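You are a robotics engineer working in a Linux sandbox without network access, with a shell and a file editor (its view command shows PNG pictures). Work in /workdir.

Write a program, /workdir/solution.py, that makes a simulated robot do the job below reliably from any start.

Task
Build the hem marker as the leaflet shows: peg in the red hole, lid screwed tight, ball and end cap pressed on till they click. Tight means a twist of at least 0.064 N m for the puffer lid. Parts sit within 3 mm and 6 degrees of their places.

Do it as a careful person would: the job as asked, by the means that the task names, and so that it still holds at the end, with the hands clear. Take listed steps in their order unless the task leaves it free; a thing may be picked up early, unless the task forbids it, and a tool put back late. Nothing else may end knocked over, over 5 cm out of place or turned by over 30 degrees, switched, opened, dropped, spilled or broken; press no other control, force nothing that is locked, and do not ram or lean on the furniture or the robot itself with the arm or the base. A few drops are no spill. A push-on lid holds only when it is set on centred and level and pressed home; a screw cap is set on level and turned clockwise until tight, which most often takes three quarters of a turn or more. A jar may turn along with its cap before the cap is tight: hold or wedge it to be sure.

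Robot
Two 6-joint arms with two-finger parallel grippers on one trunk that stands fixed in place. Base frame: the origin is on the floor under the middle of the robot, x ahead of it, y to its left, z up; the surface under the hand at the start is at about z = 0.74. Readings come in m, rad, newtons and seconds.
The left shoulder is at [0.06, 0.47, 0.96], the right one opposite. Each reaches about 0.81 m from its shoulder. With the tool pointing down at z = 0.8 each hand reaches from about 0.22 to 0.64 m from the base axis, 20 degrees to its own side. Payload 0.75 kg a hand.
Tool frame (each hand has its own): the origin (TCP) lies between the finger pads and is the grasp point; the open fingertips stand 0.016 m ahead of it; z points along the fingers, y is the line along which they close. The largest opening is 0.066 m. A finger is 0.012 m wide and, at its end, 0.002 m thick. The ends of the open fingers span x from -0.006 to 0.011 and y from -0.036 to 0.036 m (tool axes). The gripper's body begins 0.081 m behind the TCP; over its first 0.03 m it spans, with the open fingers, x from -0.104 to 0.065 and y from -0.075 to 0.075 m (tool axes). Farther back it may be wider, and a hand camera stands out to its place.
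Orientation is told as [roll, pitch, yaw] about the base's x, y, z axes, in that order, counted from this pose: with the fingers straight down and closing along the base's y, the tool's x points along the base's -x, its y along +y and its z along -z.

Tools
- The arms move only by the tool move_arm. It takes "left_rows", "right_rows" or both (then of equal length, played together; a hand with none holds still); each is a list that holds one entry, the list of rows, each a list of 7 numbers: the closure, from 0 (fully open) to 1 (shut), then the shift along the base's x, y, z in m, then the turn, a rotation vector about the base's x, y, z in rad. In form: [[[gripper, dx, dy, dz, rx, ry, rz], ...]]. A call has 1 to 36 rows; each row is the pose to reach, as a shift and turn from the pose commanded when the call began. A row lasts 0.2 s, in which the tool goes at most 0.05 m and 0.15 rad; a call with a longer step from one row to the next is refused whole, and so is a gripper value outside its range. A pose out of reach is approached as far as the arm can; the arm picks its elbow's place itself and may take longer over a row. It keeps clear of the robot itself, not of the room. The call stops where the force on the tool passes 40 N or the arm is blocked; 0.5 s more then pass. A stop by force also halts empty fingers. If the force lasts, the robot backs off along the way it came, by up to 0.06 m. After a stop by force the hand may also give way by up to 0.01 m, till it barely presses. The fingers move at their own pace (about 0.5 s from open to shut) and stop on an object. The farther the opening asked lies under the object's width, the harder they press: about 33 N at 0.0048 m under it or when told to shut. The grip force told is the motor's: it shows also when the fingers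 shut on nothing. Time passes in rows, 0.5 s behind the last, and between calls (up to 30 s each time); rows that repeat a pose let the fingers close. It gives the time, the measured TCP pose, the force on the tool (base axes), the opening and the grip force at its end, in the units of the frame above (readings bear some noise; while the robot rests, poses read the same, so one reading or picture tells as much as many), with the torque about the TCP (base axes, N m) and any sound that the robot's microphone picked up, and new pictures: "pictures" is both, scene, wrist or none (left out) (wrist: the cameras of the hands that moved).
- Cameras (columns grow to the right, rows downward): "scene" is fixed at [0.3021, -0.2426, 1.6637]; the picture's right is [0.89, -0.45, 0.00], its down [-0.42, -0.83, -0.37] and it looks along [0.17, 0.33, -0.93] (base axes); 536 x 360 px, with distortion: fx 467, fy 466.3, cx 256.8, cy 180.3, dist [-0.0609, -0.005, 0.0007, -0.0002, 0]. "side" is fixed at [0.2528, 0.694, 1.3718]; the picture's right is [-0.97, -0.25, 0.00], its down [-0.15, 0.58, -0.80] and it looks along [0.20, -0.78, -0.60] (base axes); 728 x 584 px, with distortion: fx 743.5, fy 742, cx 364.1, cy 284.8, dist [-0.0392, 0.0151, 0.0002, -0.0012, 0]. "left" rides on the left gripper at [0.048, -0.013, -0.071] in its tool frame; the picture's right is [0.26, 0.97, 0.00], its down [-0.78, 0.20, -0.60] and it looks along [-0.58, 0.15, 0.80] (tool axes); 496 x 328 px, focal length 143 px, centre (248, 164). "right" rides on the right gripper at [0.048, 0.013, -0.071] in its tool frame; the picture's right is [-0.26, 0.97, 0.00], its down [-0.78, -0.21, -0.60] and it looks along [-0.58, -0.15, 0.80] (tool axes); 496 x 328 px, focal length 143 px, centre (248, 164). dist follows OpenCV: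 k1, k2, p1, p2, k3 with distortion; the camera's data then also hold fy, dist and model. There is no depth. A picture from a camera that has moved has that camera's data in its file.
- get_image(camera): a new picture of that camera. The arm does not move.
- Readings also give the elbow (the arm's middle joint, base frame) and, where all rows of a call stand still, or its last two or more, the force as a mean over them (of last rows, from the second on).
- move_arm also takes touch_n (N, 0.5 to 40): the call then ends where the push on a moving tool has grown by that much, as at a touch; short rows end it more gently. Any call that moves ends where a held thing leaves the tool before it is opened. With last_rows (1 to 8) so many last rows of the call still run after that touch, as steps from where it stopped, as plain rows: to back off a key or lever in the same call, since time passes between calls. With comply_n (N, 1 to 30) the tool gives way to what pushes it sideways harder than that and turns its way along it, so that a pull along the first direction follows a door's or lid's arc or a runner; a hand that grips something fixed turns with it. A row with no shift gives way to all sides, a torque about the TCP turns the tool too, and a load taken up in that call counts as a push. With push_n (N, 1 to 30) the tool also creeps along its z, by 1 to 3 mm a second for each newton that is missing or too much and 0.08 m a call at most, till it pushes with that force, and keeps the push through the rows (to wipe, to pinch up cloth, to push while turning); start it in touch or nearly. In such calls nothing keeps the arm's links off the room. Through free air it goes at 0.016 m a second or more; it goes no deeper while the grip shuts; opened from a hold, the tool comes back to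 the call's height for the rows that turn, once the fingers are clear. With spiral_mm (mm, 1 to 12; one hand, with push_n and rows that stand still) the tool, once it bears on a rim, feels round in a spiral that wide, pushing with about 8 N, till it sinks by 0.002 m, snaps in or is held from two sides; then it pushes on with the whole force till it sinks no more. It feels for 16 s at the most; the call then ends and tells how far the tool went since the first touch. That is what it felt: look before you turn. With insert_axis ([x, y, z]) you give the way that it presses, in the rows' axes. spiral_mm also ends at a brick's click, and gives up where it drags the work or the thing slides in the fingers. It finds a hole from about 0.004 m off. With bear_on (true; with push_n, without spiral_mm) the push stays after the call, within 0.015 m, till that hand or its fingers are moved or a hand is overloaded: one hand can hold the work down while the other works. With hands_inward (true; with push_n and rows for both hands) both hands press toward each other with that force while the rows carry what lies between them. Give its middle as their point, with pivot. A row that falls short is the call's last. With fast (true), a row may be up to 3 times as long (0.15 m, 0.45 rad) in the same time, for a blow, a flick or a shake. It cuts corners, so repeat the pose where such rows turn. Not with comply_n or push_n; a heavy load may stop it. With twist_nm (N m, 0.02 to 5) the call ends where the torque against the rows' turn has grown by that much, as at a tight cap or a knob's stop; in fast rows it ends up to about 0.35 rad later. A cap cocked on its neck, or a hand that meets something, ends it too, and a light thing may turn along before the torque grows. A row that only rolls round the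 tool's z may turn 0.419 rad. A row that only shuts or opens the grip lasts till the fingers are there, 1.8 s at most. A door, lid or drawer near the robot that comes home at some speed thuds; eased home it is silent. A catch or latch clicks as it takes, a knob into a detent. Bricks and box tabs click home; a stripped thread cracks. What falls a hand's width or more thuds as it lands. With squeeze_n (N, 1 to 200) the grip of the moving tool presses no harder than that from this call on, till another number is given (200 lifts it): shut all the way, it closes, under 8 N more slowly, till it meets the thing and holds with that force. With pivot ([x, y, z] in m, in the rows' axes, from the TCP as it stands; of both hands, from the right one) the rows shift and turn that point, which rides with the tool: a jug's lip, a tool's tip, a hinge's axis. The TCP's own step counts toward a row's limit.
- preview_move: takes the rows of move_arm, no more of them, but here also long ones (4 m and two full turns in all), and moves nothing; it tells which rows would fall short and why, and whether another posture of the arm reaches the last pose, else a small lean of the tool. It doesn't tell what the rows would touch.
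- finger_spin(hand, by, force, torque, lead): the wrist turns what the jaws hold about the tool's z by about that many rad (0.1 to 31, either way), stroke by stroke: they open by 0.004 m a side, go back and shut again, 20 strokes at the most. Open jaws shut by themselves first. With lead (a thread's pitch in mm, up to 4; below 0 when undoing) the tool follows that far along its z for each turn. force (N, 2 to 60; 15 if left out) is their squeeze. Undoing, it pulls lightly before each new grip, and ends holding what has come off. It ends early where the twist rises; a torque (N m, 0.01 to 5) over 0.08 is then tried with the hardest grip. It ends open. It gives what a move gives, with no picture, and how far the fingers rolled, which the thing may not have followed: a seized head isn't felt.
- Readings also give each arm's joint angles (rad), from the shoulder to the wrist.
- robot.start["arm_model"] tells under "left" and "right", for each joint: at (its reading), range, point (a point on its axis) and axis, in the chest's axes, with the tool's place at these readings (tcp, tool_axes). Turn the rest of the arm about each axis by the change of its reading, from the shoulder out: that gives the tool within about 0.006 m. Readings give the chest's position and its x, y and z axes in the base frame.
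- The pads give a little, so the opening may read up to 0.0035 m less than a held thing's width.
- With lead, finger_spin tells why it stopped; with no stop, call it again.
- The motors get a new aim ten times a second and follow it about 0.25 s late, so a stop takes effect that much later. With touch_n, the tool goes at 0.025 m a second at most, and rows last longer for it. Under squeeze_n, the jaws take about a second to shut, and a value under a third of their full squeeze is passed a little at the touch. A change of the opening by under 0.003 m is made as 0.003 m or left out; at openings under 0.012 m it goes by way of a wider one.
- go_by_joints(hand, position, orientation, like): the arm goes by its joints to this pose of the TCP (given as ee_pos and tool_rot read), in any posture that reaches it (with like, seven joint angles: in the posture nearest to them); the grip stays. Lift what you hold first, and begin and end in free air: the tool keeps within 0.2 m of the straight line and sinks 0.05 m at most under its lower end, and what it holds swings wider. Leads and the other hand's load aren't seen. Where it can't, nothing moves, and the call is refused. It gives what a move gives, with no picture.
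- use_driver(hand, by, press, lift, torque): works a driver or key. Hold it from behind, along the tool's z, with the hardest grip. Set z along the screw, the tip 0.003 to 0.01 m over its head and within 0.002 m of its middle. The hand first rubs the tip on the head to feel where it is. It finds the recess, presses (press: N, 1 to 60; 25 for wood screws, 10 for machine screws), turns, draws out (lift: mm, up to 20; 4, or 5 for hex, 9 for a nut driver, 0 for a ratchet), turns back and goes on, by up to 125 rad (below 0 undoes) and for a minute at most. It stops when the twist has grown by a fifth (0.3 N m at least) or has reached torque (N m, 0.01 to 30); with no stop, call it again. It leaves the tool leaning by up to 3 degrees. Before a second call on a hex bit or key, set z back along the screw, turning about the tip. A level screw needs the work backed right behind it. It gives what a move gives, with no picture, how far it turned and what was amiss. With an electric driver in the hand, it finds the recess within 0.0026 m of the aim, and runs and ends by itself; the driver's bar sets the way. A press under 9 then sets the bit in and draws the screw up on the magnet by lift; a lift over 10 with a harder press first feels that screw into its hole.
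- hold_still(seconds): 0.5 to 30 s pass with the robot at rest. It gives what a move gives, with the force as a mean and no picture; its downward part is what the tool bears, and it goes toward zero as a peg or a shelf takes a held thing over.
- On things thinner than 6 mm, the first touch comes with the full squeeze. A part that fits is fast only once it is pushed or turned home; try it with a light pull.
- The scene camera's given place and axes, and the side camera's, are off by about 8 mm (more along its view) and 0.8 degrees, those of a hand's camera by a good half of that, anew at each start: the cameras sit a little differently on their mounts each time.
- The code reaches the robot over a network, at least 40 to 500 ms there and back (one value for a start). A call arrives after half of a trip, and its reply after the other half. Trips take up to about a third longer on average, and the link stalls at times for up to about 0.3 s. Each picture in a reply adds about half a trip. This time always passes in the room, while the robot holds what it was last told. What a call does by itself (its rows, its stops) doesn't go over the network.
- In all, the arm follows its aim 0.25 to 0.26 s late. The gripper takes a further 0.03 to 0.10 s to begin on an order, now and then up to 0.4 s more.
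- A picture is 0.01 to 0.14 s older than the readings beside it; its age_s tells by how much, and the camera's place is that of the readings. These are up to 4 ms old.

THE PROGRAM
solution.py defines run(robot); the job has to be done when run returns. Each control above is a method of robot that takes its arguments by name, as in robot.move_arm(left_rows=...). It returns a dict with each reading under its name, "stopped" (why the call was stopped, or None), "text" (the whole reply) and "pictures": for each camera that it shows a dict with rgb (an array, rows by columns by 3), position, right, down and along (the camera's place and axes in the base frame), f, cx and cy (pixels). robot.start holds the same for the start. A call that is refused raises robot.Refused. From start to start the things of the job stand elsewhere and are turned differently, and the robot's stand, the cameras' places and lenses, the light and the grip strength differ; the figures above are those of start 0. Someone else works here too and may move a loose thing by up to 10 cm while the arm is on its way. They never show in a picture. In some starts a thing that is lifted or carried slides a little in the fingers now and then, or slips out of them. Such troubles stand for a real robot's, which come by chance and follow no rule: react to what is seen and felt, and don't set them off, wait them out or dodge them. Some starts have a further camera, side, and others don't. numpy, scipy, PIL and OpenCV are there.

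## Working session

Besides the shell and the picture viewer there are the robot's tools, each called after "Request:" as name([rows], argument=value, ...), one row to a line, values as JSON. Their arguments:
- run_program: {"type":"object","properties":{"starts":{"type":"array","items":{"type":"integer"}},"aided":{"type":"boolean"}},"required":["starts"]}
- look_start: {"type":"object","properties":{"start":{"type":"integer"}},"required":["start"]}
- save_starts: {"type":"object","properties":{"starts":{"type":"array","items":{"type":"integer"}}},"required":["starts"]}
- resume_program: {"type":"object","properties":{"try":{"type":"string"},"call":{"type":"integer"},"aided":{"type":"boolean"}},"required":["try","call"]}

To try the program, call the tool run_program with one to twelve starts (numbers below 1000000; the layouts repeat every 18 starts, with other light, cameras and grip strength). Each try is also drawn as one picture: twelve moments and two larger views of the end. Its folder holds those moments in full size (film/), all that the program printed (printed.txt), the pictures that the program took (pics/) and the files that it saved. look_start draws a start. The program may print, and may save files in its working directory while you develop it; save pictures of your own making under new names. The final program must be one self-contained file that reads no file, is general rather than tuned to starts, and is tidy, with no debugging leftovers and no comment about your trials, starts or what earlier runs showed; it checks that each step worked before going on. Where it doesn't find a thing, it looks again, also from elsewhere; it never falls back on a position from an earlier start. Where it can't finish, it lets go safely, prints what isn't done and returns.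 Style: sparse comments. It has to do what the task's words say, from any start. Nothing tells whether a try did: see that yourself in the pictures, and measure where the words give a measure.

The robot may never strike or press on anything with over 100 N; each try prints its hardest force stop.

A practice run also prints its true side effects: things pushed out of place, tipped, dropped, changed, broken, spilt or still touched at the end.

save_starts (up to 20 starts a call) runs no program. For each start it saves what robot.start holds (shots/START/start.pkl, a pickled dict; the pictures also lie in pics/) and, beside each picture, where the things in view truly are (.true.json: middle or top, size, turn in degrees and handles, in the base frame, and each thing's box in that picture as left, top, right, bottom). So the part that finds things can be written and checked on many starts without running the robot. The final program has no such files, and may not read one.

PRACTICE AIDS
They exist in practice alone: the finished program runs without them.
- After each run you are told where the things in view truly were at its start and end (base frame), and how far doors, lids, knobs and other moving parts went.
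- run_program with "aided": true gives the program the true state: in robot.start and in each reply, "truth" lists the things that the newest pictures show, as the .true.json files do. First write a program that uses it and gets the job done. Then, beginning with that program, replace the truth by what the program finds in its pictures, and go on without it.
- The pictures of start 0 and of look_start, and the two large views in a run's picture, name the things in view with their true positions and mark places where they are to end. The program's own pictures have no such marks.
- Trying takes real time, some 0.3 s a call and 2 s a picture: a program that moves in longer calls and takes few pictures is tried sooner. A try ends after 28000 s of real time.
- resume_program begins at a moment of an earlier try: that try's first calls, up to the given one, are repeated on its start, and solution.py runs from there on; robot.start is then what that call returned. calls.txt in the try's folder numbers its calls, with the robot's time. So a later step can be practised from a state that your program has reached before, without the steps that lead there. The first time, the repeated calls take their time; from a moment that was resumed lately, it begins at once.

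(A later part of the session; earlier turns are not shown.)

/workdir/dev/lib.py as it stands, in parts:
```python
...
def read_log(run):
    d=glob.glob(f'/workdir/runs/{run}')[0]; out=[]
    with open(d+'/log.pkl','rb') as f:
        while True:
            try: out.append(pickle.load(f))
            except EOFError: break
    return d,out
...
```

```bash
cd /workdir; cat src/j_skills.py
```

```text
# ---------------------------------------------------------------- handling

class Fitter(Planner):
    site = None

    def holder(self, part):
        return next((arm for arm in self.arms if arm.held is part), None)

    def take(self, arm, part, T, grasp):
        part.put(T)
        self.park(self.other(arm))
        self.travel(arm, T @ grasp.T @ at(0, 0, -45), min(grasp.width + 26 * MM, FULL_WIDTH))
        for back in (45, 18):
            if back < 45:
                self.glide(arm, part.world() @ grasp.T @ at(0, 0, -back), pace=0.3)
            self.look(arm.side)
            if part in self.loose() and part.known:
                self.reconsider(part)
            change = gap(T, part.world())
            if not part.known or norm(change[:3]) > 0.02 or norm(change[3:]) > 0.3:
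                raise Trouble(f'the {part.name} is not where it was')
        arm.closure = 1 - opening(grasp.width) / FULL_WIDTH
        self.glide(arm, part.world() @ grasp.T, rest=2, free=False)
        self.grip(arm, 0, squeeze_n=200)
        if abs(arm.width + 1.5 * MM + part.kind.give - grasp.width) > 4 * MM + part.kind.give / 2:
            self.withdraw(arm, opening(max(grasp.width, arm.width)))
            part.loosen(part.sliding(8, 15))
            grasp.cost += 0.4
            raise Trouble(f'the grip on the {part.name} missed')
        arm.held, arm.grasp, arm.source, part.seat = part, grasp, arm.hand.T, None
        part.attach(arm.hand)
        self.centre(arm)
        part.loosen(part.play((1.2, 0.4, 1.2), (1, 3, 1), arm.hand.T[:3, :3], apply(part.world(), grasp.point)), afresh=True)

    def pick(self, arm, part, T, grasp):
        self.take(arm, part, T, grasp)
        self.glide(arm, shifted(arm.hand.T, EZ * 0.03), pace=0.25)
        self.check_hold(arm)
        if apply(part.T, grasp.point)[2] > 18 * MM and part.name not in ('rule', 'ball'):
            self.lower(arm)
            raise Trouble(f'the {part.name} slid to the fingertips')

    @staticmethod
    def centre(arm):
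        """Moves the held part as the closing fingers do."""
        part, grasp = arm.held, arm.grasp
        point = apply(part.T, grasp.point)
        if not part.kind.round:
            part.T = turned(part.T, rotvec(swing(part.T[:3, :3] @ grasp.T[:3, 1], EY)), point)
        part.T = shifted(part.T, -EY * point[1])

    def check_hold(self, arm, *cameras):
        """Finds anew how the part sits in the fingers."""
        part, axes = arm.held, arm.hand.T[:3, :3]
        part.loosen(part.play((0.8, 0.15, 0.8), (0.3, 2, 0.3), axes, apply(part.world(), arm.grasp.point)))
        self.verify(part, part.play((10, 0.5, 10), (2, 35, 2), axes, arm.hand.T[:3, 3]), arm.side, *cameras)

    def withdraw(self, arm, width):
        self.grip(arm, width)
        self.glide(arm, arm.hand.T @ at(0, 0, -42), pace=0.25)

    def put(self, arm, T):
        """Lays the held part down at a pose or, with none given, where it was taken."""
        part = arm.held

        def tool():
            if T is not None:
                return T @ inv(part.T)
            back = arm.source @ part.T
            return shifted(arm.source, EZ * max((part.kind.laid(back) - back)[2, 3], 0))

        self.park(self.other(arm))
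        self.travel(arm, shifted(tool(), EZ * 0.03))
        self.check_hold(arm)
        self.glide(arm, shifted(tool(), -EZ * MM), rest=2, free=False)
        self.leave(arm)

    def drag(self, arm, grasp, T):
        foot = self.parts['foot']
        self.take(arm, foot, foot.world(), grasp)
        goal, hand = T @ inv(foot.T), arm.hand
        try:
            self.glide(arm, goal, pace=0.3, free=False)
            for _ in range(2):
                miss = offset(hand.T, goal)
                if not arm.adrift and (norm(miss[:2]) > 3 * MM or abs(miss[5]) > 3 * DEG):
                    level = shifted(turned(hand.T, EZ * miss[5], hand.T[:3, 3]), miss[:3] * (1, 1, 0))
                    self.lean(arm, arm.aim + hand.follow([level])[0] - hand.angles)
        finally:
            if arm.held:
                self.relax(arm)
                self.leave(arm)

    def site_foot(self, mate):
        """Drags the foot to where the remaining steps can be reached."""
        foot, mates, site = self.parts['foot'], MATES[MATES.index(mate):], None
        self.locate(foot)
        for _ in range(7):
            site, drag = self.choose_drag(mates, site)
            if not drag:
                break
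            self.parts['peg'].rocked |= self.parts['slider'].done
            self.drag(*drag)
            self.locate(foot)
            if self.outlook(foot.world(), mates) < self.outlook(site, mates) + 1.5:
                break
            if not foot.kind.apart(site, foot.world()):
                site = None
        self.site = foot.world()

    def leave(self, arm):
        """Lets go of a part that touches the table."""
        part = arm.held
        self.let_go(arm)
        T = part.world()
        rest = part.kind.rest(T[2, :3] if not part.kind.round else (-np.hypot(*T[2, :2]), 0, T[2, 2]))
        rolls = part.kind.round and abs(rest[2, 2]) <= 0.99
        up = np.r_[unit(T[2, :2]) * -rest[2, 0], rest[2, 2]] if rolls else rest[2, :3]
        T = turned(T, rotvec(swing(T[:3, :3] @ up, EZ)), part.centre())
        part.lying = T if (T - part.kind.laid(T))[2, 3] > 8 * MM else part.kind.laid(T)
        part.put(part.lying)
        part.loosen(part.sliding(3, 5), afresh=True)
        if part.kind.round and abs(rest[2, 2]) < 0.9:
            part.loosen(part.play(0, 4, pivot=apply(part.world(), part.kind.weight_centre)))
        self.withdraw(arm, opening(arm.grasp.width))
        self.look(arm.side)

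    def set_down(self, arm):
        part = arm.held
        if self.height(part) < 4 * MM:
            return self.leave(arm)
        with suppress(Trouble):
            self.put(arm, self.choose_place(arm, next(mate for mate in MATES if mate.name == part.name))[1])
        if arm.held:
            self.put(arm, None)

    def lower(self, arm):
        """Sinks until the held part touches something, and lets go there."""
        self.glide(arm, shifted(arm.hand.T, -EZ * self.height(arm.held)), free=False, touch_n=8)
        self.leave(arm)

    def require(self, cost, what):
        if np.isinf(cost):
            self.site = None
            raise Trouble(f'no way to {what}')

    def scrutinise(self, part):
        """Looks at a loose part from close by, to tell how it lies."""
        (arm, T), spot = self.choose_closeup(part), part.centre()
        if arm:
            self.park(self.other(arm))
            self.travel(arm, T, FULL_WIDTH)
            self.look(arm.side)
            if part.known:
                self.reconsider(part)
        if part.lying is None and not (arm and part.known and self.match(part) > 0.35):
            part.mirages.append(spot)
            part.known = False
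            raise Trouble(f'the {part.name} is not where it seemed to be')
        self.locate(part)

    def fetch(self, mate):
        part, foot = self.parts[mate.name], self.parts['foot']
        self.overview()
        self.locate(foot)
        if norm(gap(self.site, foot.world())[:3]) > 0.015:
            return self.site_foot(mate)
        self.locate(part)
        if self.setbacks:
            self.scrutinise(part)
        cost, arm, T, grasp = self.choose_pick(mate)
        if np.isinf(cost) and part.lying is None:
            part.lying, part.sure = part.kind.rests[0], False
        self.require(cost, f'take the {part.name}')
        self.pick(arm, part, T, grasp)

    def deliver(self, arm, mate):
        """Takes a held part to its place, or lays it down where it can be taken better."""
        foot = self.parts['foot']
        if not (foot.known and foot.sure):
            self.overview()
            self.locate(foot)
        costs, spins = self.fit_costs(arm, mate, [arm.hold()])
        cost, T = self.choose_place(arm, mate) if costs.min() > REGRASP + 0.5 else (np.inf, None)
        if cost + arm.held.regrasps < costs.min():
            arm.held.regrasps += 1
            return self.put(arm, T)
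        self.require(costs.min(), f'go on with the {mate.name}')
        Fitting(self, arm, mate, spins[costs.argmin()]).carry_out()

    def press_on(self, mate):
        """Looks again at a part that stopped short of its place, and takes hold of it anew if need be."""
        part = self.parts[mate.name]
        cost, arm, spin, grasp = self.choose_touch(mate, part.kind.grasps)
        self.require(cost, f'take hold of the {part.name} again')
        fitting = Fitting(self, arm, mate, spin)
        self.park(self.other(arm))
        self.travel(arm, fitting.pose(fitting.out()) @ grasp.T @ at(0, 0, -45), opening(grasp.width))
        if not fitting.inspect():
            self.take(arm, part, fitting.pose(fitting.out()), grasp)
            fitting.carry_out()

    def push_peg(self):
        """Pushes the peg home again: the slider on it works it outwards whenever it is rocked."""
        peg = self.parts['peg']
        cost, arm, spin, poke = self.choose_touch(PEG, POKES)
        self.require(cost, 'reach the peg')
        fitting = Fitting(self, arm, PEG, spin)

        def tool(out):
            return peg.parent.world() @ PEG.slump @ PEG.pose(out * MM) @ spin @ poke.T

        self.park(self.other(arm))
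        self.travel(arm, tool(30), 0)
        self.look(arm.side)
        self.glide(arm, tool(12), pace=0.25)
        self.look(arm.side)
        for force in (1.5, 2.5, 3.5):
            self.glide(arm, tool(0), free=False)
            self.lean(arm, arm.aim + arm.lead(force * fitting.way(), fitting.tip()))
            self.glide(arm, tool(14))
            peg.loosen(peg.play((0, 0, 1.5), 0, peg.world()[:3, :3]))
            self.look(arm.side)
            if fitting.out() < 1.5 * MM:
                break
        peg.done, peg.rocked = fitting.out() < 2.8 * MM, False
        self.glide(arm, tool(30), pace=0.3)

    def advance(self, mate):
        part, peg = self.parts[mate.name], self.parts['peg']
        if self.holder(part):
            self.deliver(self.holder(part), mate)
        elif self.site is None:
            self.overview()
            self.site_foot(mate)
        elif peg.rocked:
            self.push_peg()
        elif part.parent is not self.parts[mate.host]:
            self.fetch(mate)
        elif part.seat and part.name == 'lid':
            Screwing(self, mate).carry_out()
        else:
            self.press_on(mate)

    def complete(self, mate):
        part, troubles, self.setbacks = self.parts[mate.name], 0, 0
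        for arm in self.arms:
            arm.shunned = []
        for _ in range(50):
            if part.done and not self.parts['peg'].rocked or self.setbacks > 10:
                break
            try:
                if troubles > 1 and self.holder(part):
                    self.set_down(self.holder(part))
                    troubles = 0
                self.advance(mate)
            except (Trouble, self.robot.Refused) as trouble:
                print(trouble)
                troubles, self.setbacks = troubles + 1, self.setbacks + 1
                if self.setbacks % 4 == 0:
                    self.site = None
                for arm in self.arms:
                    arm.adrift |= not arm.held
        return part.done

    def build(self):
        self.survey()
        for mate in MATES:
            if not self.complete(mate):
                break

    def finish(self):
        for arm in self.arms:
            for put_away in (self.set_down, self.lower):
                with suppress(Trouble, self.robot.Refused):
                    if arm.held:
                        put_away(arm)
            with suppress(Trouble, self.robot.Refused):
                self.park(arm)
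        self.look('scene')
        for part in self.parts.values():
            quality, length = self.seen(part)
            part.done &= quality > 0.3 or length < 20
        undone = [mate.name for mate in MATES if not self.parts[mate.name].done]
        print('not done: ' + ', '.join(undone) if undone else 'the hem marker is built')
```

```bash
cd /workdir; grep -n "class Mate" -A48 src/*.py | cut -d- -f3- | cut -c1-135; cat dev/pegs.py
```

```text
src/i_choices.py:10:class Mate:
    """A part's place on its host, how deep it goes from where its tip enters, and how it slumps and plays there."""

    def __init__(self, name, host, home, depth, play, tip=0, drop=0, slump=(0, 0, 0), clicks=False):
        self.name, self.host, self.home, self.play, self.clicks = name, host, home, play, clicks
        self.depth, self.drop, self.tip, self.way = depth * MM, drop * MM, EZ * tip * MM, EZ if tip else -EZ
        self.slump = turned(np.eye(4), np.array(slump) * DEG, apply(home, EZ * play[2] * MM))

    def pose(self, out):
        return self.home @ frame(-self.way * out)


MATES = [Mate('rule', 'foot', at(-20, 0, 5.2), 33.8, ((0.2, 0.2, 0.4), (0.7, 0.7, 0.8), 17)),
         Mate('peg', 'rule', at(0, -23.9, 74.1) @ about(0, -np.pi / 2), 24.2, ((0.3, 0.3, 1.2), 2, 24),
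              tip=42.3, slump=(4.5, 0, 0)),
         Mate('slider', 'rule', at(0, 0, 78.1), 112.2, ((0.2, 0.2, 0.7), (0.8, 1, 1), 20), slump=(0, 1, 0)),
         Mate('puffer', 'slider', at(58.1, 0, 3.2), 16.1, ((0.3, 0.3, 0.4), (0.7, 0.7, 1.3), 3)),
         Mate('cartridge', 'puffer', at(0, 0, 8), 35.4, ((0.5, 0.5, 0.6), 1.2, 20), drop=7),
         Mate('lid', 'puffer', at(0, 0, 34.8), 8.6, ((0.2, 0.2, 0.6), 0.7, 5), drop=4.5),
         Mate('ball', 'lid', at(0, 0, 20.2), 7.8, ((0.2, 0.2, 1), 1, 5), clicks=True),
         Mate('cap', 'rule', at(0, 0, 191), 7, ((0.2, 0.2, 1), 1, 5), clicks=True)]
PEG, POKES = MATES[1], list(make_pokes())


def opening(width):
    return np.minimum(width + 14 * MM, FULL_WIDTH)


def tools_of(grasps):
    return np.array([g.T for g in grasps]), np.array([g.width for g in grasps]), np.array([g.cost for g in grasps])


class Planner(Workshop):
    setbacks = 0

    def grasps(self, part):
        return [g for g in part.kind.grasps if self.setbacks or g.cost < SPARE]

    def pick_costs(self, arm, part, poses, grasps):
        """The cost of taking up or setting down a part, for each pose and grasp."""
        local, width, extra = tools_of(grasps)
        G = poses[..., None, :, :] @ local
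        slant = np.abs(G[..., 2, 1])
        level = slant < (0.35 if part.lying is None else 0.2) + 0.65 * part.kind.slants.max()
        cost, G = np.full(level.shape, np.inf), G[level]
        ways = np.stack([G, G @ at(0, 0, -45), G @ at(0, 0, -20), shifted(G, EZ * 0.03)], 1)
        width = np.broadcast_to(opening(width), level.shape)[level][:, None]
        cost[level] = self.room(without=[part]).judge(arm, ways, width, grasps[0].caution)
        return cost + extra + slant
import sys; sys.path.insert(0,'/workdir/dev'); from lib import *
for run in sorted(glob.glob('/workdir/runs/'+sys.argv[1])):
    d,L=read_log(os.path.basename(run)); T={}; last=None; out=[]
    marks={int(l.split()[1]):l.split()[2] for l in open(d+'/dev.txt') if l.startswith('STATE')}; st=''
    for n,m,kw,o in L:
        if n in marks and marks[n]!=st: st=marks[n]; out.append(st.upper()[:3])
        now={t['name']:t for t in o.get('truth') or []}; T.update(now)
        if 'height peg' in now and st not in('','rule'):
            p,r=T['height peg'],T['marker rule']; a=np.radians(r['yaw']); dd=(np.array(p['centre'])-r['centre'])*1e3
            y=-np.sin(a)*dd[0]+np.cos(a)*dd[1]; cur=(round(-y-2.7),p['tilt'])
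            if np.hypot(*dd[:2])<14 and cur!=last: out.append('%d:%d/%d'%(n,*cur)); last=cur
    if last: print(os.path.basename(run),*out)
```

```bash
cd /workdir; python3 dev/pegs.py '031_*' | cut -c1-420; python3 - <<'E'
import sys; sys.path.insert(0,'/workdir/dev'); from lib import *
d,L=read_log('031_start108')
for n,m,kw,o in L[::-1]:
    t=[t for t in o.get('truth') or [] if t['name'] in('height peg',)]
    if t: print(n,t); break
E
```

```text
031_start108 RUL PEG 173:1/91 177:1/86 SLI 221:0/85 227:1/84 230:0/84 233:2/85 234:2/86 245:1/86 246:1/91 247:2/85 PUF 287:2/84 289:2/85 293:1/85 305:2/86 306:2/87 307:2/86 CAR 336:1/85 342:2/85 343:1/84 344:1/85 354:2/86 LID 379:2/85 384:1/85 388:2/85 389:1/85 392:2/85 412:2/86 424:2/85 429:2/86 440:3/86 441:2/87 442:2/86 452:1/85 453:0/85 458:2/85 468:2/86 480:1/85 486:2/85 496:2/86 508:2/85 513:2/86 536:1/85 541:2
031_start109 RUL PEG 128:1/91 132:1/85 SLI 164:1/84 167:0/84 169:1/84 170:0/85 185:1/91 187:1/86 PUF 209:1/85 210:1/86 213:2/86 228:2/87 229:1/90 230:1/86 CAR 260:2/85 261:1/85 271:2/86 272:1/89 273:1/86 LID 294:2/85 295:2/86 310:1/90 311:1/86 320:1/85 321:1/86 327:2/86 328:1/86 337:2/86 338:1/88 339:2/86 348:1/86 349:2/86 354:1/85 355:2/86 366:1/89 367:2/86 375:1/86 376:1/85 392:1/86 393:1/89 394:1/88 403:1/86 409:2
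031_start110 RUL PEG 127:1/90 130:2/91 131:2/86 SLI 157:2/85 160:1/85 163:0/85 166:0/84 169:0/86 172:1/86 173:0/85 185:1/90 186:0/91 187:1/85 PUF 212:1/86 213:1/87 215:2/87 216:2/86 228:1/87 229:1/91 230:1/86 CAR 272:1/90 273:1/89 274:1/86 LID 296:1/85 305:1/86 306:2/86 307:3/86 309:2/86 320:1/88 321:1/89 322:1/86 337:1/85 338:2/86 347:1/87 348:1/90 349:2/88 358:1/87 359:1/86 360:1/85 366:2/85 374:2/86 375:1/91 376:1
031_start111 RUL PEG 102:1/90 106:1/86 SLI 132:0/85 135:1/84 148:1/85 161:1/86 162:1/88 163:1/85 PUF 205:1/86 208:1/87 209:1/85 221:2/86 222:1/86 CAR 249:1/85 255:0/85 269:1/86 LID 297:1/85 314:1/86 326:1/85 327:1/86 332:2/85 333:2/86 344:1/86 345:2/86 347:1/86 348:1/88 349:1/86 360:2/86 366:2/87 367:2/86 377:1/87 378:1/89 379:1/86 395:2/86 396:2/87 397:2/86 406:1/86 407:2/86 408:1/86 420:2/86 436:1/86 449:2/85 453:1
031_start112 RUL PEG 167:1/91 171:2/86 SLI 196:1/85 199:0/85 205:1/85 208:1/88 210:1/87 211:1/86 212:1/85 223:1/91 224:0/91 225:1/85 PUF 249:2/85 255:2/84 258:2/85 260:3/85 274:1/86 275:1/90 276:1/86 CAR 300:1/85 305:0/85 307:1/84 308:2/85 320:2/86 321:1/90 322:1/86 LID 349:2/86 361:1/90 362:0/91 363:1/86 373:1/85 378:1/86 387:1/90 388:0/90 389:1/86 399:3/86 400:2/86 406:3/86 414:1/88 415:0/90 416:1/86 425:1/85 426:1
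031_start113 RUL PEG 108:1/89 112:0/86 SLI 139:1/85 145:0/85 151:0/84 155:1/85 166:1/89 167:1/91 168:1/85 PUF 191:2/86 194:2/85 211:2/86 212:1/91 213:2/86 CAR 239:1/85 240:0/85 241:1/85 259:2/86 260:1/91 261:1/89 LID 284:1/85 292:2/85 294:2/86 300:2/85 301:2/86 304:3/86 318:2/86 328:1/85 329:1/86 334:2/85 335:2/86 345:1/86 346:1/91 347:1/90 356:1/86 357:2/86 358:2/85 362:1/85 363:2/86 364:2/85 373:1/88 374:1/91 375:1
031_start114 RUL PEG 118:1/91 122:1/86 SLI 160:0/85 166:0/84 167:0/86 178:1/90 179:1/91 180:1/86 PUF 204:0/84 207:1/84 211:2/85 223:2/86 224:1/86 CAR 249:1/85 266:2/86 267:1/89 268:1/86 LID 292:2/86 310:1/88 311:1/86 321:1/85 322:1/86 323:1/85 327:1/86 338:2/86 339:1/89 340:2/86 342:1/88 343:1/90 344:2/86 346:1/90 347:1/91 348:2/86 360:1/86 364:2/86 366:1/86 375:2/86 376:1/91 377:2/86 388:1/86 389:1/85 404:1/86 405:1
031_start115 RUL PEG 100:1/91 104:1/85 SLI 136:0/85 139:1/85 142:1/84 146:1/85 158:1/86 160:1/85 PUF 199:1/84 206:1/85 218:1/86 CAR 244:1/85 248:1/86 LID 286:2/86 297:1/86 298:2/87 299:1/86 322:2/85 325:1/86 326:2/86 327:1/86 350:2/86 353:1/86 378:1/85 381:1/86 382:2/86 383:1/86 386:1/88 387:1/87 410:1/85 413:1/86 414:2/86 415:1/86 444:2/86 445:1/86 BAL 472:2/86 473:1/86 479:2/86 491:1/86 492:2/86 493:1/86 CAP 521:2/
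031_start116 RUL PEG 128:1/90 132:1/85 SLI 167:0/85 170:1/85 173:1/87 176:0/87 177:1/85 190:1/86 192:1/85 PUF 232:1/86 235:2/86 238:1/86 251:1/90 252:1/87 CAR 274:1/86 278:2/86 295:1/86 LID 318:1/85 319:2/85 321:3/85 325:3/86 326:3/85 329:3/86 330:4/86 341:3/86 342:2/86 346:1/87 347:1/86 357:2/86 358:1/85 362:2/86 363:1/86 364:2/86 374:1/86 384:2/86 385:2/85 391:1/85 392:2/85 401:2/86 403:1/86 413:2/87 414:2/86 420:3
031_start117 RUL PEG 177:1/92 181:1/85 SLI 215:0/84 222:1/85 233:1/86 234:1/91 235:0/85 PUF 258:1/85 261:1/86 264:2/86 265:1/86 276:1/88 277:1/91 278:2/86 CAR 309:1/86 310:2/85 321:2/86 322:1/91 323:1/89 LID 345:1/85 361:1/86 362:2/86 372:1/86 373:2/87 374:1/86 378:2/86 379:2/87 380:2/86 390:1/91 391:1/90 400:0/89 401:1/86 407:2/86 417:1/88 418:1/91 419:1/90 428:1/86 430:1/85 434:2/86 436:1/85 445:1/86 446:1/89 447:2
031_start118 RUL PEG 121:1/90 125:1/85 SLI 167:0/85 170:1/85 172:1/84 174:0/84 176:1/84 183:1/85 194:1/91 196:1/85 PUF 238:1/84 241:1/85 258:1/86 259:1/91 260:1/86 CAR 283:1/85 302:1/86 303:1/90 304:1/89 LID 327:2/85 343:1/86 344:1/91 345:1/90 354:1/86 355:1/85 361:2/85 362:1/85 371:1/88 372:1/91 373:1/90 382:1/86 384:2/85 388:1/85 389:2/86 390:2/85 399:1/86 400:1/90 410:1/86 411:1/85 417:2/86 418:1/85 427:1/87 428:1
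031_start119 RUL PEG 140:1/90 144:1/86 SLI 170:0/86 173:1/85 176:0/85 182:1/84 186:1/85 198:1/86 200:1/85 PUF 257:1/84 273:1/86 274:1/91 275:1/86 CAR 300:2/86 304:2/85 305:1/85 314:1/87 316:1/86 LID 338:2/86 341:3/86 342:2/86 353:1/86 354:2/86 355:1/86 366:2/86 367:1/86 372:2/86 373:1/86 383:2/86 384:1/86 394:2/86 395:1/86 399:2/85 400:1/85 410:1/86 411:2/86 412:1/86 423:2/85 424:1/85 439:1/86 440:2/86 441:1/86 452:2
693 [{'name': 'height peg', 'centre': [0.524, -0.032, 0.82], 'size': [0.016, 0.016, 0.043], 'yaw': -106.0, 'tilt': 88, 'foot_top_z': [0.808, 0.832]}]
```

```bash
cd /workdir; python3 dev/pegs.py '031_*' | awk '{printf "%s ", $1; for(i=NF-9;i<=NF;i++) printf "%s ", $i; print ""}'; grep -h "force\|hardest" runs/032_*/printed.txt | head
```

```text
031_start108 CAP 667:3/86 668:1/86 669:2/86 670:1/85 671:2/85 673:1/85 674:2/85 686:2/86 687:2/88 
031_start109 475:2/87 477:1/87 478:2/86 CAP 518:1/86 519:1/85 529:1/86 533:2/86 550:1/88 551:2/86 
031_start110 501:1/90 502:1/89 CAP 524:1/86 530:2/86 531:1/86 537:2/86 538:1/86 550:1/90 551:1/86 
031_start111 494:2/86 498:2/87 502:2/86 519:2/87 520:1/86 CAP 544:2/86 547:1/86 550:2/86 551:1/86 
031_start112 643:2/85 645:1/85 649:2/86 650:1/85 652:2/85 653:1/85 657:2/85 670:2/86 671:2/91 672:1/89 
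031_start113 518:2/85 532:1/86 533:1/90 CAP 558:1/85 569:0/85 570:1/85 587:1/88 588:1/91 589:1/90 
031_start114 494:1/86 513:1/89 514:1/91 515:1/89 CAP 537:1/86 551:1/85 563:1/87 564:1/91 565:1/86 
031_start115 473:1/86 479:2/86 491:1/86 492:2/86 493:1/86 CAP 521:2/87 527:1/86 538:2/86 539:1/86 
031_start116 549:2/86 559:3/86 560:1/86 CAP 584:2/86 586:1/86 591:2/86 608:1/86 609:2/86 610:1/86 
031_start117 588:2/86 CAP 612:1/85 620:2/85 621:2/84 624:1/84 627:2/85 628:1/84 634:2/85 647:2/86 
031_start118 560:1/86 561:1/90 CAP 585:0/85 592:1/84 593:1/85 598:0/85 610:1/86 611:1/87 612:1/86 
031_start119 562:1/87 563:1/86 CAP 584:1/85 589:0/85 592:1/85 595:2/86 600:1/86 616:2/86 617:1/86 
```

Request:
run_program(starts=[132,133,134,135,136,137,138,139,140,141,142,143])

```text
start 132: the program ran to its end; ended at 1668 s after 577 calls; force stops 0; side effects: none; picture: runs/033_start132/film.png
truly, at the start (base frame, m): marker foot middle [0.509, 0.02, 0.76], turned -89.0 degrees; marker rule middle [0.362, 0.046, 0.76], turned 179.0 degrees; height peg middle [0.402, 0.14, 0.761], turned -79.0 degrees; marker slider middle [0.483, 0.233, 0.761], turned -167.0 degrees; chalk puffer middle [0.343, -0.222, 0.762], turned 168.0 degrees; chalk cartridge middle [0.489, 0.132, 0.762], turned 45.0 degrees; puffer lid middle [0.38, -0.126, 0.754], turned -31.0 degrees; puffer ball middle [0.526, -0.122, 0.759], turned 154.0 degrees; end cap middle [0.546, 0.169, 0.748], turned -103.0 degrees; rule rest middle [0.362, 0.05, 0.747], turned -91.0 degrees; neck ruff middle [0.295, -0.395, 0.745], turned 90.0 degrees; hem marker leaflet middle [0.682, 0.035, 0.873], turned -90.0 degrees
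truly, at the end (base frame, m): marker foot middle [0.449, 0.02, 0.76], turned -89.0 degrees; marker rule middle [0.45, 0.039, 0.845], turned -89.0 degrees; height peg middle [0.446, 0.04, 0.82], turned -88.0 degrees; marker slider middle [0.451, 0.008, 0.843], turned -89.0 degrees; chalk puffer middle [0.452, -0.03, 0.846], turned -89.0 degrees; chalk cartridge middle [0.451, -0.021, 0.854], turned 111.0 degrees; puffer lid middle [0.452, -0.02, 0.875], turned 19.0 degrees; puffer ball middle [0.453, -0.021, 0.906], turned 118.0 degrees; end cap middle [0.452, 0.038, 0.944], turned -91.0 degrees; model bodice middle [0.284, -0.495, 0.78], turned -90.0 degrees; satin sash middle [0.28, -0.58, 0.754], turned 90.0 degrees; neck finial middle [0.355, -0.555, 0.753], turned 90.0 degrees; neck ruff middle [0.295, -0.395, 0.745], turned 90.0 degrees; largest tulle tier middle [0.48, -0.41, 0.796], turned 90.0 degrees; large tulle tier middle [0.49, -0.595, 0.786], turned 90.0 degrees; model form foot middle [0.35, -0.755, 0.756], turned -90.0 degrees
truly, parts that move: door lever turns from 0 (shut) to 40 (open) degrees: -0 at the start, -0 to -0 on the way, -0 at the end
the puffer is not where it was
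no free way for the left arm
no free way for the left arm
the hem marker is built

start 133: the program ran to its end; ended at 1423 s after 586 calls; force stops 0; side effects: none; picture: runs/033_start133/film.png
truly, at the start (base frame, m): marker foot middle [0.479, 0.07, 0.76], turned 178.0 degrees; marker rule middle [0.334, -0.039, 0.76], turned -168.0 degrees; height peg middle [0.507, 0.279, 0.761], turned 164.0 degrees; marker slider middle [0.4, 0.206, 0.761], turned -47.0 degrees; chalk puffer middle [0.479, -0.211, 0.762], turned 85.0 degrees; chalk cartridge middle [0.396, -0.003, 0.762], turned -45.0 degrees; puffer lid middle [0.617, -0.208, 0.754], turned 139.0 degrees; puffer ball middle [0.409, -0.075, 0.759], turned -12.0 degrees; end cap middle [0.528, -0.052, 0.748], turned 156.0 degrees; rule rest middle [0.333, -0.035, 0.747], turned -78.0 degrees; hem marker leaflet middle [0.678, 0.069, 0.873], turned -90.0 degrees; neck ruff middle [0.295, -0.395, 0.745], turned 90.0 degrees; largest tulle tier middle [0.48, -0.41, 0.796], turned 90.0 degrees
truly, at the end (base frame, m): marker foot middle [0.479, 0.069, 0.76], turned 178.0 degrees; marker rule middle [0.498, 0.068, 0.845], turned 178.0 degrees; height peg middle [0.499, 0.072, 0.82], turned 175.0 degrees; marker slider middle [0.467, 0.068, 0.843], turned 178.0 degrees; chalk puffer middle [0.429, 0.069, 0.846], turned 178.0 degrees; chalk cartridge middle [0.438, 0.068, 0.854], turned -11.0 degrees; puffer lid middle [0.438, 0.068, 0.875], turned -170.0 degrees; puffer ball middle [0.437, 0.068, 0.906], turned 120.0 degrees; end cap middle [0.496, 0.066, 0.944], turned 120.0 degrees; model bodice middle [0.284, -0.495, 0.78], turned -90.0 degrees; satin sash middle [0.28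, -0.58, 0.754], turned 90.0 degrees; neck finial middle [0.355, -0.555, 0.753], turned 90.0 degrees; neck ruff middle [0.295, -0.395, 0.745], turned 90.0 degrees; largest tulle tier middle [0.48, -0.41, 0.796], turned 90.0 degrees; large tulle tier middle [0.49, -0.595, 0.786], turned 90.0 degrees; model form foot middle [0.35, -0.755, 0.756], turned -90.0 degrees
the hem marker is built

start 134: the program ran to its end; ended at 1534 s after 562 calls; force stops 0; side effects: none; picture: runs/033_start134/film.png
truly, at the start (base frame, m): marker foot middle [0.536, 0.037, 0.76], turned 165.0 degrees; marker rule middle [0.407, 0.121, 0.76], turned 179.0 degrees; height peg middle [0.467, 0.129, 0.761], turned -5.0 degrees; marker slider middle [0.495, 0.227, 0.761], turned 83.0 degrees; chalk puffer middle [0.471, -0.169, 0.762], turned 1.0 degrees; chalk cartridge middle [0.451, -0.071, 0.762], turned 167.0 degrees; puffer lid middle [0.583, 0.157, 0.754], turned -122.0 degrees; puffer ball middle [0.578, -0.108, 0.759], turned -119.0 degrees; end cap middle [0.577, 0.265, 0.748], turned 110.0 degrees; rule rest middle [0.408, 0.125, 0.747], turned -91.0 degrees; neck ruff middle [0.345, -0.345, 0.745], turned 90.0 degrees; hem marker leaflet middle [0.73, 0.062, 0.873], turned -91.0 degrees
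truly, at the end (base frame, m): marker foot middle [0.511, 0.043, 0.76], turned -177.0 degrees; marker rule middle [0.53, 0.044, 0.845], turned -177.0 degrees; height peg middle [0.53, 0.048, 0.82], turned -1.0 degrees; marker slider middle [0.499, 0.042, 0.843], turned -177.0 degrees; chalk puffer middle [0.461, 0.039, 0.846], turned -177.0 degrees; chalk cartridge middle [0.471, 0.039, 0.854], turned 176.0 degrees; puffer lid middle [0.471, 0.039, 0.875], turned -148.0 degrees; puffer ball middle [0.47, 0.038, 0.906], turned 125.0 degrees; end cap middle [0.529, 0.042, 0.944], turned 75.0 degrees; model bodice middle [0.334, -0.445, 0.78], turned -90.0 degrees; satin sash middle [0.33, -0.53, 0.754], turned 90.0 degrees; neck finial middle [0.405, -0.505, 0.753], turned 90.0 degrees; neck ruff middle [0.345, -0.345, 0.745], turned 90.0 degrees; large tulle tier middle [0.54, -0.545, 0.786], turned 90.0 degrees; model form foot middle [0.4, -0.705, 0.756], turned -90.0 degrees; largest tulle tier middle [0.53, -0.36, 0.796], turned 90.0 degrees
truly, parts that move: door lever turns from 0 (shut) to 40 (open) degrees: -0 at the start, -0 to -0 on the way, -0 at the end
the hem marker is built

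start 135: the program ran to its end; ended at 1399 s after 615 calls; force stops 0; side effects: none; picture: runs/033_start135/film.png
truly, at the start (base frame, m): marker foot middle [0.524, 0.016, 0.76], turned 117.0 degrees; marker rule middle [0.419, -0.041, 0.76], turned -178.0 degrees; height peg middle [0.475, 0.156, 0.761], turned -104.0 degrees; marker slider middle [0.414, 0.226, 0.761], turned 2.0 degrees; chalk puffer middle [0.542, -0.161, 0.762], turned -72.0 degrees; chalk cartridge middle [0.396, -0.181, 0.762], turned -20.0 degrees; puffer lid middle [0.365, 0.076, 0.754], turned -106.0 degrees; puffer ball middle [0.436, -0.262, 0.759], turned -51.0 degrees; end cap middle [0.582, 0.208, 0.748], turned -112.0 degrees; rule rest middle [0.419, -0.037, 0.747], turned -88.0 degrees
truly, at the end (base frame, m): marker foot middle [0.526, 0.051, 0.76], turned -172.0 degrees; marker rule middle [0.545, 0.053, 0.845], turned -172.0 degrees; height peg middle [0.545, 0.057, 0.82], turned 11.0 degrees; marker slider middle [0.514, 0.049, 0.843], turned -172.0 degrees; chalk puffer middle [0.477, 0.043, 0.846], turned -172.0 degrees; chalk cartridge middle [0.486, 0.043, 0.854], turned 47.0 degrees; puffer lid middle [0.486, 0.043, 0.875], turned 163.0 degrees; puffer ball middle [0.485, 0.043, 0.906], turned 159.0 degrees; end cap middle [0.544, 0.052, 0.944], turned -55.0 degrees; model bodice middle [0.334, -0.545, 0.78], turned -90.0 degrees; neck ruff middle [0.345, -0.445, 0.745], turned 90.0 degrees; satin sash middle [0.33, -0.63, 0.754], turned 90.0 degrees; neck finial middle [0.405, -0.605, 0.753], turned 90.0 degrees; largest tulle tier middle [0.53, -0.46, 0.796], turned 90.0 degrees; large tulle tier middle [0.54, -0.645, 0.786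], turned 90.0 degrees; model form foot middle [0.4, -0.805, 0.756], turned -90.0 degrees
the peg slipped out of the fingers
the cap slipped out of the fingers
the hem marker is built

start 136: the program ran to its end; ended at 1623 s after 607 calls; force stops 0; side effects: none; picture: runs/033_start136/film.png
truly, at the start (base frame, m): marker foot middle [0.521, -0.088, 0.76], turned -88.0 degrees; marker rule middle [0.332, -0.098, 0.76], turned -180.0 degrees; height peg middle [0.478, 0.056, 0.761], turned -164.0 degrees; marker slider middle [0.447, 0.165, 0.761], turned 95.0 degrees; chalk puffer middle [0.538, 0.089, 0.762], turned 65.0 degrees; chalk cartridge middle [0.417, 0.002, 0.762], turned -103.0 degrees; puffer lid middle [0.404, -0.044, 0.754], turned -91.0 degrees; puffer ball middle [0.392, -0.219, 0.759], turned -27.0 degrees; end cap middle [0.424, -0.154, 0.748], turned 176.0 degrees; rule rest middle [0.332, -0.094, 0.747], turned -90.0 degrees; hem marker leaflet middle [0.682, -0.065, 0.873], turned -90.0 degrees
truly, at the end (base frame, m): marker foot middle [0.521, -0.088, 0.76], turned -88.0 degrees; marker rule middle [0.521, -0.069, 0.845], turned -88.0 degrees; height peg middle [0.517, -0.069, 0.82], turned 93.0 degrees; marker slider middle [0.523, -0.101, 0.843], turned -88.0 degrees; chalk puffer middle [0.525, -0.138, 0.846], turned -88.0 degrees; chalk cartridge middle [0.524, -0.129, 0.854], turned -141.0 degrees; puffer lid middle [0.525, -0.129, 0.875], turned -46.0 degrees; puffer ball middle [0.526, -0.13, 0.906], turned 106.0 degrees; end cap middle [0.523, -0.071, 0.944], turned 158.0 degrees; model bodice middle [0.284, -0.595, 0.78], turned -90.0 degrees; neck ruff middle [0.295, -0.495, 0.745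], turned 90.0 degrees; largest tulle tier middle [0.48, -0.51, 0.796], turned 90.0 degrees; neck finial middle [0.355, -0.655, 0.753], turned 90.0 degrees; satin sash middle [0.28, -0.68, 0.754], turned 90.0 degrees; large tulle tier middle [0.49, -0.695, 0.786], turned 90.0 degrees
truly, parts that move: door lever turns from 0 (shut) to 40 (open) degrees: -0 at the start, -0 to -0 on the way, -0 at the end; door turns from 0 (shut) to 100 (open) degrees: 0 at the start, 0 to 0 on the way, 0 at the end
the hem marker is built

start 137: the program ran to its end; ended at 1431 s after 583 calls; force stops 0; side effects: none; picture: runs/033_start137/film.png
truly, at the start (base frame, m): marker foot middle [0.466, 0.098, 0.76], turned 72.0 degrees; marker rule middle [0.348, 0.021, 0.76], turned -172.0 degrees; height peg middle [0.561, 0.136, 0.761], turned 6.0 degrees; marker slider middle [0.39, 0.238, 0.761], turned -81.0 degrees; chalk puffer middle [0.341, -0.195, 0.762], turned 170.0 degrees; chalk cartridge middle [0.559, -0.189, 0.762], turned 118.0 degrees; puffer lid middle [0.532, -0.034, 0.754], turned -59.0 degrees; puffer ball middle [0.434, -0.163, 0.759], turned 59.0 degrees; end cap middle [0.523, -0.142, 0.748], turned 127.0 degrees; rule rest middle [0.347, 0.025, 0.747], turned -82.0 degrees; neck ruff middle [0.295, -0.395, 0.745], turned 90.0 degrees; largest tulle tier middle [0.48, -0.41, 0.796], turned 90.0 degrees; hem marker leaflet middle [0.686, 0.026, 0.873], turned -91.0 degrees; model bodice middle [0.284, -0.495, 0.78], turned -90.0 degrees
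truly, at the end (base frame, m): marker foot middle [0.448, 0.093, 0.76], turned 180.0 degrees; marker rule middle [0.467, 0.092, 0.845], turned 180.0 degrees; height peg middle [0.468, 0.096, 0.82], turned 13.0 degrees; marker slider middle [0.436, 0.092, 0.843], turned 180.0 degrees; chalk puffer middle [0.398, 0.092, 0.846], turned 179.0 degrees; chalk cartridge middle [0.407, 0.091, 0.854], turned 61.0 degrees; puffer lid middle [0.408, 0.091, 0.875], turned -47.0 degrees; puffer ball middle [0.407, 0.091, 0.906], turned 119.0 degrees; end cap middle [0.466, 0.091, 0.944], turned 90.0 degrees; model bodice middle [0.284, -0.495, 0.78], turned -90.0 degrees; satin sash middle [0.28, -0.58, 0.754], turned 90.0 degrees; neck finial middle [0.355, -0.555, 0.753], turned 90.0 degrees; neck ruff middle [0.295, -0.395, 0.745], turned 90.0 degrees; largest tulle tier middle [0.48, -0.41, 0.796], turned 90.0 degrees; large tulle tier middle [0.49, -0.595, 0.786], turned 90.0 degrees; model form foot middle [0.35, -0.755, 0.756], turned -90.0 degrees
the hem marker is built

start 138: the program ran to its end; ended at 1541 s after 647 calls; force stops 0; side effects: none; picture: runs/033_start138/film.png
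truly, at the start (base frame, m): marker foot middle [0.541, 0.113, 0.76], turned 11.0 degrees; marker rule middle [0.429, 0.125, 0.76], turned -179.0 degrees; height peg middle [0.354, 0.151, 0.761], turned 2.0 degrees; marker slider middle [0.539, 0.219, 0.761], turned -20.0 degrees; chalk puffer middle [0.542, -0.056, 0.762], turned 125.0 degrees; chalk cartridge middle [0.418, -0.163, 0.762], turned -39.0 degrees; puffer lid middle [0.438, -0.075, 0.754], turned 66.0 degrees; puffer ball middle [0.587, -0.149, 0.759], turned -94.0 degrees; end cap middle [0.597, 0.286, 0.748], turned 66.0 degrees; rule rest middle [0.429, 0.129, 0.747], turned -89.0 degrees; neck ruff middle [0.345, -0.345, 0.745], turned 90.0 degrees
truly, at the end (base frame, m): marker foot middle [0.556, 0.129, 0.76], turned 171.0 degrees; marker rule middle [0.575, 0.125, 0.845], turned 171.0 degrees; height peg middle [0.576, 0.129, 0.82], turned 7.0 degrees; marker slider middle [0.544, 0.13, 0.843], turned 171.0 degrees; chalk puffer middle [0.507, 0.136, 0.846], turned 171.0 degrees; chalk cartridge middle [0.516, 0.134, 0.854], turned 10.0 degrees; puffer lid middle [0.516, 0.133, 0.875], turned 55.0 degrees; puffer ball middle [0.515, 0.133, 0.906], turned 146.0 degrees; end cap middle [0.573, 0.124, 0.944], turned 102.0 degrees; model bodice middle [0.334, -0.445, 0.78], turned -90.0 degrees; satin sash middle [0.33, -0.53, 0.754], turned 90.0 degrees; neck finial middle [0.405, -0.505, 0.753], turned 90.0 degrees; neck ruff middle [0.345, -0.345, 0.745], turned 90.0 degrees; large tulle tier middle [0.54, -0.545, 0.786], turned 90.0 degrees; largest tulle tier middle [0.53, -0.36, 0.796], turned 90.0 degrees; model form foot middle [0.4, -0.705, 0.756], turned -90.0 degrees
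the cartridge slid to the fingertips
the hem marker is built

start 139: the program ran to its end; ended at 1674 s after 635 calls; force stops 0; side effects: none; picture: runs/033_start139/film.png
truly, at the start (base frame, m): marker foot middle [0.466, -0.093, 0.76], turned -85.0 degrees; marker rule middle [0.335, -0.069, 0.76], turned 173.0 degrees; height peg middle [0.355, 0.159, 0.761], turned -46.0 degrees; marker slider middle [0.462, 0.184, 0.761], turned 11.0 degrees; chalk puffer middle [0.371, -0.216, 0.762], turned -51.0 degrees; chalk cartridge middle [0.511, -0.244, 0.762], turned 162.0 degrees; puffer lid middle [0.454, -0.213, 0.754], turned -93.0 degrees; puffer ball middle [0.376, -0.305, 0.759], turned 130.0 degrees; end cap middle [0.393, 0.017, 0.748], turned 40.0 degrees; rule rest middle [0.336, -0.065, 0.747], turned -97.0 degrees; largest tulle tier middle [0.48, -0.46, 0.796], turned 90.0 degrees; hem marker leaflet middle [0.648, 0.052, 0.873], turned -90.0 degrees; neck ruff middle [0.295, -0.445, 0.745], turned 90.0 degrees; model bodice middle [0.284, -0.545, 0.78], turned -90.0 degrees
truly, at the end (base frame, m): marker foot middle [0.466, -0.093, 0.76], turned -85.0 degrees; marker rule middle [0.466, -0.074, 0.845], turned -85.0 degrees; height peg middle [0.462, -0.073, 0.82], turned -84.0 degrees; marker slider middle [0.468, -0.105, 0.843], turned -85.0 degrees; chalk puffer middle [0.472, -0.142, 0.846], turned -85.0 degrees; chalk cartridge middle [0.471, -0.133, 0.854], turned 179.0 degrees; puffer lid middle [0.472, -0.133, 0.875], turned -128.0 degrees; puffer ball middle [0.473, -0.133, 0.906], turned -176.0 degrees; end cap middle [0.467, -0.075, 0.944], turned 99.0 degrees; model bodice middle [0.284, -0.545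, 0.78], turned -90.0 degrees; neck ruff middle [0.295, -0.445, 0.745], turned 90.0 degrees; neck finial middle [0.355, -0.605, 0.753], turned 90.0 degrees; satin sash middle [0.28, -0.63, 0.754], turned 90.0 degrees; largest tulle tier middle [0.48, -0.46, 0.796], turned 90.0 degrees; large tulle tier middle [0.49, -0.645, 0.786], turned 90.0 degrees; model form foot middle [0.35, -0.805, 0.756], turned -90.0 degrees
truly, parts that move: door lever turns from 0 (shut) to 40 (open) degrees: -0 at the start, -0 to -0 on the way, -0 at the end
the slider is not where it was
the lid does not go in
the hem marker is built

start 140: the program ran to its end; ended at 1691 s after 689 calls; force stops 0; side effects: none; picture: runs/033_start140/film.png
truly, at the start (base frame, m): marker foot middle [0.456, -0.064, 0.76], turned 92.0 degrees; marker rule middle [0.35, -0.091, 0.76], turned -172.0 degrees; height peg middle [0.368, -0.23, 0.761], turned -39.0 degrees; marker slider middle [0.397, 0.077, 0.761], turned -85.0 degrees; chalk puffer middle [0.508, -0.275, 0.762], turned 52.0 degrees; chalk cartridge middle [0.433, -0.315, 0.762], turned 39.0 degrees; puffer lid middle [0.507, -0.194, 0.754], turned 81.0 degrees; puffer ball middle [0.623, -0.335, 0.759], turned -30.0 degrees; end cap middle [0.49, 0.102, 0.748], turned -13.0 degrees; largest tulle tier middle [0.48, -0.51, 0.796], turned 90.0 degrees; neck ruff middle [0.295, -0.495, 0.745], turned 90.0 degrees; rule rest middle [0.35, -0.087, 0.747], turned -82.0 degrees; model bodice middle [0.284, -0.595, 0.78], turned -90.0 degrees; neck finial middle [0.355, -0.655, 0.753], turned 90.0 degrees; large tulle tier middle [0.49, -0.695, 0.786], turned 90.0 degrees; satin sash middle [0.28,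 -0.68, 0.754], turned 90.0 degrees
truly, at the end (base frame, m): marker foot middle [0.437, -0.052, 0.76], turned -82.0 degrees; marker rule middle [0.435, -0.033, 0.845], turned -82.0 degrees; height peg middle [0.431, -0.033, 0.82], turned -81.0 degrees; marker slider middle [0.44, -0.064, 0.843], turned -82.0 degrees; chalk puffer middle [0.444, -0.101, 0.846], turned -82.0 degrees; chalk cartridge middle [0.444, -0.091, 0.854], turned -151.0 degrees; puffer lid middle [0.444, -0.092, 0.875], turned 97.0 degrees; puffer ball middle [0.445, -0.093, 0.906], turned 122.0 degrees; end cap middle [0.437, -0.034, 0.944], turned -9.0 degrees; model bodice middle [0.284, -0.595, 0.78], turned -90.0 degrees; neck ruff middle [0.295, -0.495, 0.745], turned 90.0 degrees; largest tulle tier middle [0.48, -0.51, 0.796], turned 90.0 degrees; neck finial middle [0.355, -0.655, 0.753], turned 90.0 degrees; satin sash middle [0.28, -0.68, 0.754], turned 90.0 degrees; large tulle tier middle [0.49, -0.695, 0.786], turned 90.0 degrees
truly, parts that move: door turns from 0 (shut) to 100 (open) degrees: 0 at the start, 0 to 0 on the way, 0 at the end
the foot is not where it was
the ball does not click
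the ball does not click
the hem marker is built

start 141: the program ran to its end; ended at 1288 s after 559 calls; force stops 0; side effects: none; picture: runs/033_start141/film.png
truly, at the start (base frame, m): marker foot middle [0.57, 0.053, 0.76], turned -85.0 degrees; marker rule middle [0.432, 0.055, 0.76], turned 167.0 degrees; height peg middle [0.593, -0.08, 0.761], turned 37.0 degrees; marker slider middle [0.543, 0.189, 0.761], turned 177.0 degrees; chalk puffer middle [0.431, 0.294, 0.762], turned -73.0 degrees; chalk cartridge middle [0.364, -0.11, 0.762], turned -77.0 degrees; puffer lid middle [0.404, 0.212, 0.754], turned 164.0 degrees; puffer ball middle [0.46, -0.093, 0.759], turned 150.0 degrees; end cap middle [0.593, 0.301, 0.748], turned -2.0 degrees; rule rest middle [0.433, 0.059, 0.747], turned -103.0 degrees; neck ruff middle [0.345, -0.345, 0.745], turned 90.0 degrees
truly, at the end (base frame, m): marker foot middle [0.549, 0.104, 0.76], turned -163.0 degrees; marker rule middle [0.567, 0.108, 0.845], turned -163.0 degrees; height peg middle [0.567, 0.112, 0.82], turned 13.0 degrees; marker slider middle [0.537, 0.099, 0.843], turned -163.0 degrees; chalk puffer middle [0.501, 0.087, 0.846], turned -163.0 degrees; chalk cartridge middle [0.51, 0.089, 0.854], turned 10.0 degrees; puffer lid middle [0.511, 0.089, 0.875], turned -66.0 degrees; puffer ball middle [0.51, 0.088, 0.906], turned 120.0 degrees; end cap middle [0.566, 0.106, 0.944], turned 61.0 degrees; model bodice middle [0.334, -0.445, 0.78], turned -90.0 degrees; satin sash middle [0.33, -0.53, 0.754], turned 90.0 degrees; neck finial middle [0.405, -0.505, 0.753], turned 90.0 degrees; neck ruff middle [0.345, -0.345, 0.745], turned 90.0 degrees; large tulle tier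 middle [0.54, -0.545, 0.786], turned 90.0 degrees; largest tulle tier middle [0.53, -0.36, 0.796], turned 90.0 degrees; model form foot middle [0.4, -0.705, 0.756], turned -90.0 degrees
truly, parts that move: door lever turns from 0 (shut) to 40 (open) degrees: -0 at the start, -0 to -0 on the way, -0 at the end
the hem marker is built

start 142: the program ran to its end; ended at 1302 s after 544 calls; force stops 0; side effects: none; picture: runs/033_start142/film.png
truly, at the start (base frame, m): marker foot middle [0.545, -0.113, 0.76], turned -66.0 degrees; marker rule middle [0.407, -0.077, 0.76], turned 178.0 degrees; height peg middle [0.423, 0.102, 0.761], turned 47.0 degrees; marker slider middle [0.527, 0.102, 0.761], turned 133.0 degrees; chalk puffer middle [0.453, -0.305, 0.762], turned -80.0 degrees; chalk cartridge middle [0.452, -0.085, 0.762], turned 90.0 degrees; puffer lid middle [0.571, -0.258, 0.754], turned -18.0 degrees; puffer ball middle [0.645, -0.312, 0.759], turned 156.0 degrees; end cap middle [0.457, -0.001, 0.748], turned -162.0 degrees; rule rest middle [0.407, -0.073, 0.747], turned -92.0 degrees; neck ruff middle [0.345, -0.495, 0.745], turned 90.0 degrees; largest tulle tier middle [0.53, -0.51, 0.796], turned 90.0 degrees; model bodice middle [0.334, -0.595, 0.78], turned -90.0 degrees; hem marker leaflet middle [0.733, -0.049, 0.873], turned -88.0 degrees
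truly, at the end (base frame, m): marker foot middle [0.501, -0.147, 0.76], turned -114.0 degrees; marker rule middle [0.51, -0.13, 0.845], turned -114.0 degrees; height peg middle [0.506, -0.128, 0.82], turned 81.0 degrees; marker slider middle [0.497, -0.159, 0.843], turned -114.0 degrees; chalk puffer middle [0.483, -0.193, 0.846], turned -114.0 degrees; chalk cartridge middle [0.488, -0.185, 0.854], turned 140.0 degrees; puffer lid middle [0.487, -0.185, 0.875], turned -4.0 degrees; puffer ball middle [0.487, -0.186, 0.906], turned 174.0 degrees; end cap middle [0.511, -0.132, 0.944], turned -161.0 degrees; model bodice middle [0.334, -0.595, 0.78], turned -90.0 degrees; neck ruff middle [0.345, -0.495, 0.745], turned 90.0 degrees; satin sash middle [0.33, -0.68, 0.754], turned 90.0 degrees; largest tulle tier middle [0.53, -0.51, 0.796], turned 90.0 degrees; neck finial middle [0.405, -0.655, 0.753], turned 90.0 degrees; large tulle tier middle [0.54, -0.695, 0.786], turned 90.0 degrees
truly, parts that move: door lever turns from 0 (shut) to 40 (open) degrees: -0 at the start, -0 to -0 on the way, -0 at the end; door turns from 0 (shut) to 100 (open) degrees: 0 at the start, 0 to 0 on the way, 0 at the end
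the hem marker is built

start 143: the program ran to its end; ended at 1510 s after 592 calls; force stops 0; side effects: none; picture: runs/033_start143/film.png
truly, at the start (base frame, m): marker foot middle [0.523, 0.07, 0.76], turned -94.0 degrees; marker rule middle [0.404, 0.173, 0.76], turned 153.0 degrees; height peg middle [0.37, 0.322, 0.761], turned -95.0 degrees; marker slider middle [0.56, 0.304, 0.761], turned 61.0 degrees; chalk puffer middle [0.573, -0.135, 0.762], turned 95.0 degrees; chalk cartridge middle [0.535, -0.076, 0.762], turned -72.0 degrees; puffer lid middle [0.474, -0.068, 0.754], turned -58.0 degrees; puffer ball middle [0.397, -0.035, 0.759], turned 140.0 degrees; end cap middle [0.57, 0.206, 0.748], turned 53.0 degrees; rule rest middle [0.406, 0.177, 0.747], turned -117.0 degrees; neck ruff middle [0.345, -0.345, 0.745], turned 90.0 degrees; hem marker leaflet middle [0.719, 0.113, 0.873], turned -87.0 degrees
truly, at the end (base frame, m): marker foot middle [0.49, 0.068, 0.76], turned 179.0 degrees; marker rule middle [0.509, 0.066, 0.845], turned 179.0 degrees; height peg middle [0.51, 0.071, 0.82], turned -4.0 degrees; marker slider middle [0.478, 0.067, 0.843], turned 179.0 degrees; chalk puffer middle [0.44, 0.067, 0.846], turned 179.0 degrees; chalk cartridge middle [0.449, 0.067, 0.854], turned -40.0 degrees; puffer lid middle [0.45, 0.066, 0.875], turned -121.0 degrees; puffer ball middle [0.449, 0.066, 0.906], turned 119.0 degrees; end cap middle [0.508, 0.065, 0.944], turned 6.0 degrees; model bodice middle [0.334, -0.445, 0.78], turned -90.0 degrees; satin sash middle [0.33, -0.53, 0.754], turned 90.0 degrees; neck finial middle [0.405, -0.505, 0.753], turned 90.0 degrees; neck ruff middle [0.345, -0.345, 0.745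], turned 90.0 degrees; large tulle tier middle [0.54, -0.545, 0.786], turned 90.0 degrees; model form foot middle [0.4, -0.705, 0.756], turned -90.0 degrees; largest tulle tier middle [0.53, -0.36, 0.796], turned 90.0 degrees
truly, parts that move: door lever turns from 0 (shut) to 40 (open) degrees: -0 at the start, -0 to -0 on the way, -0 at the end
the cap is not where it was
the hem marker is built
```

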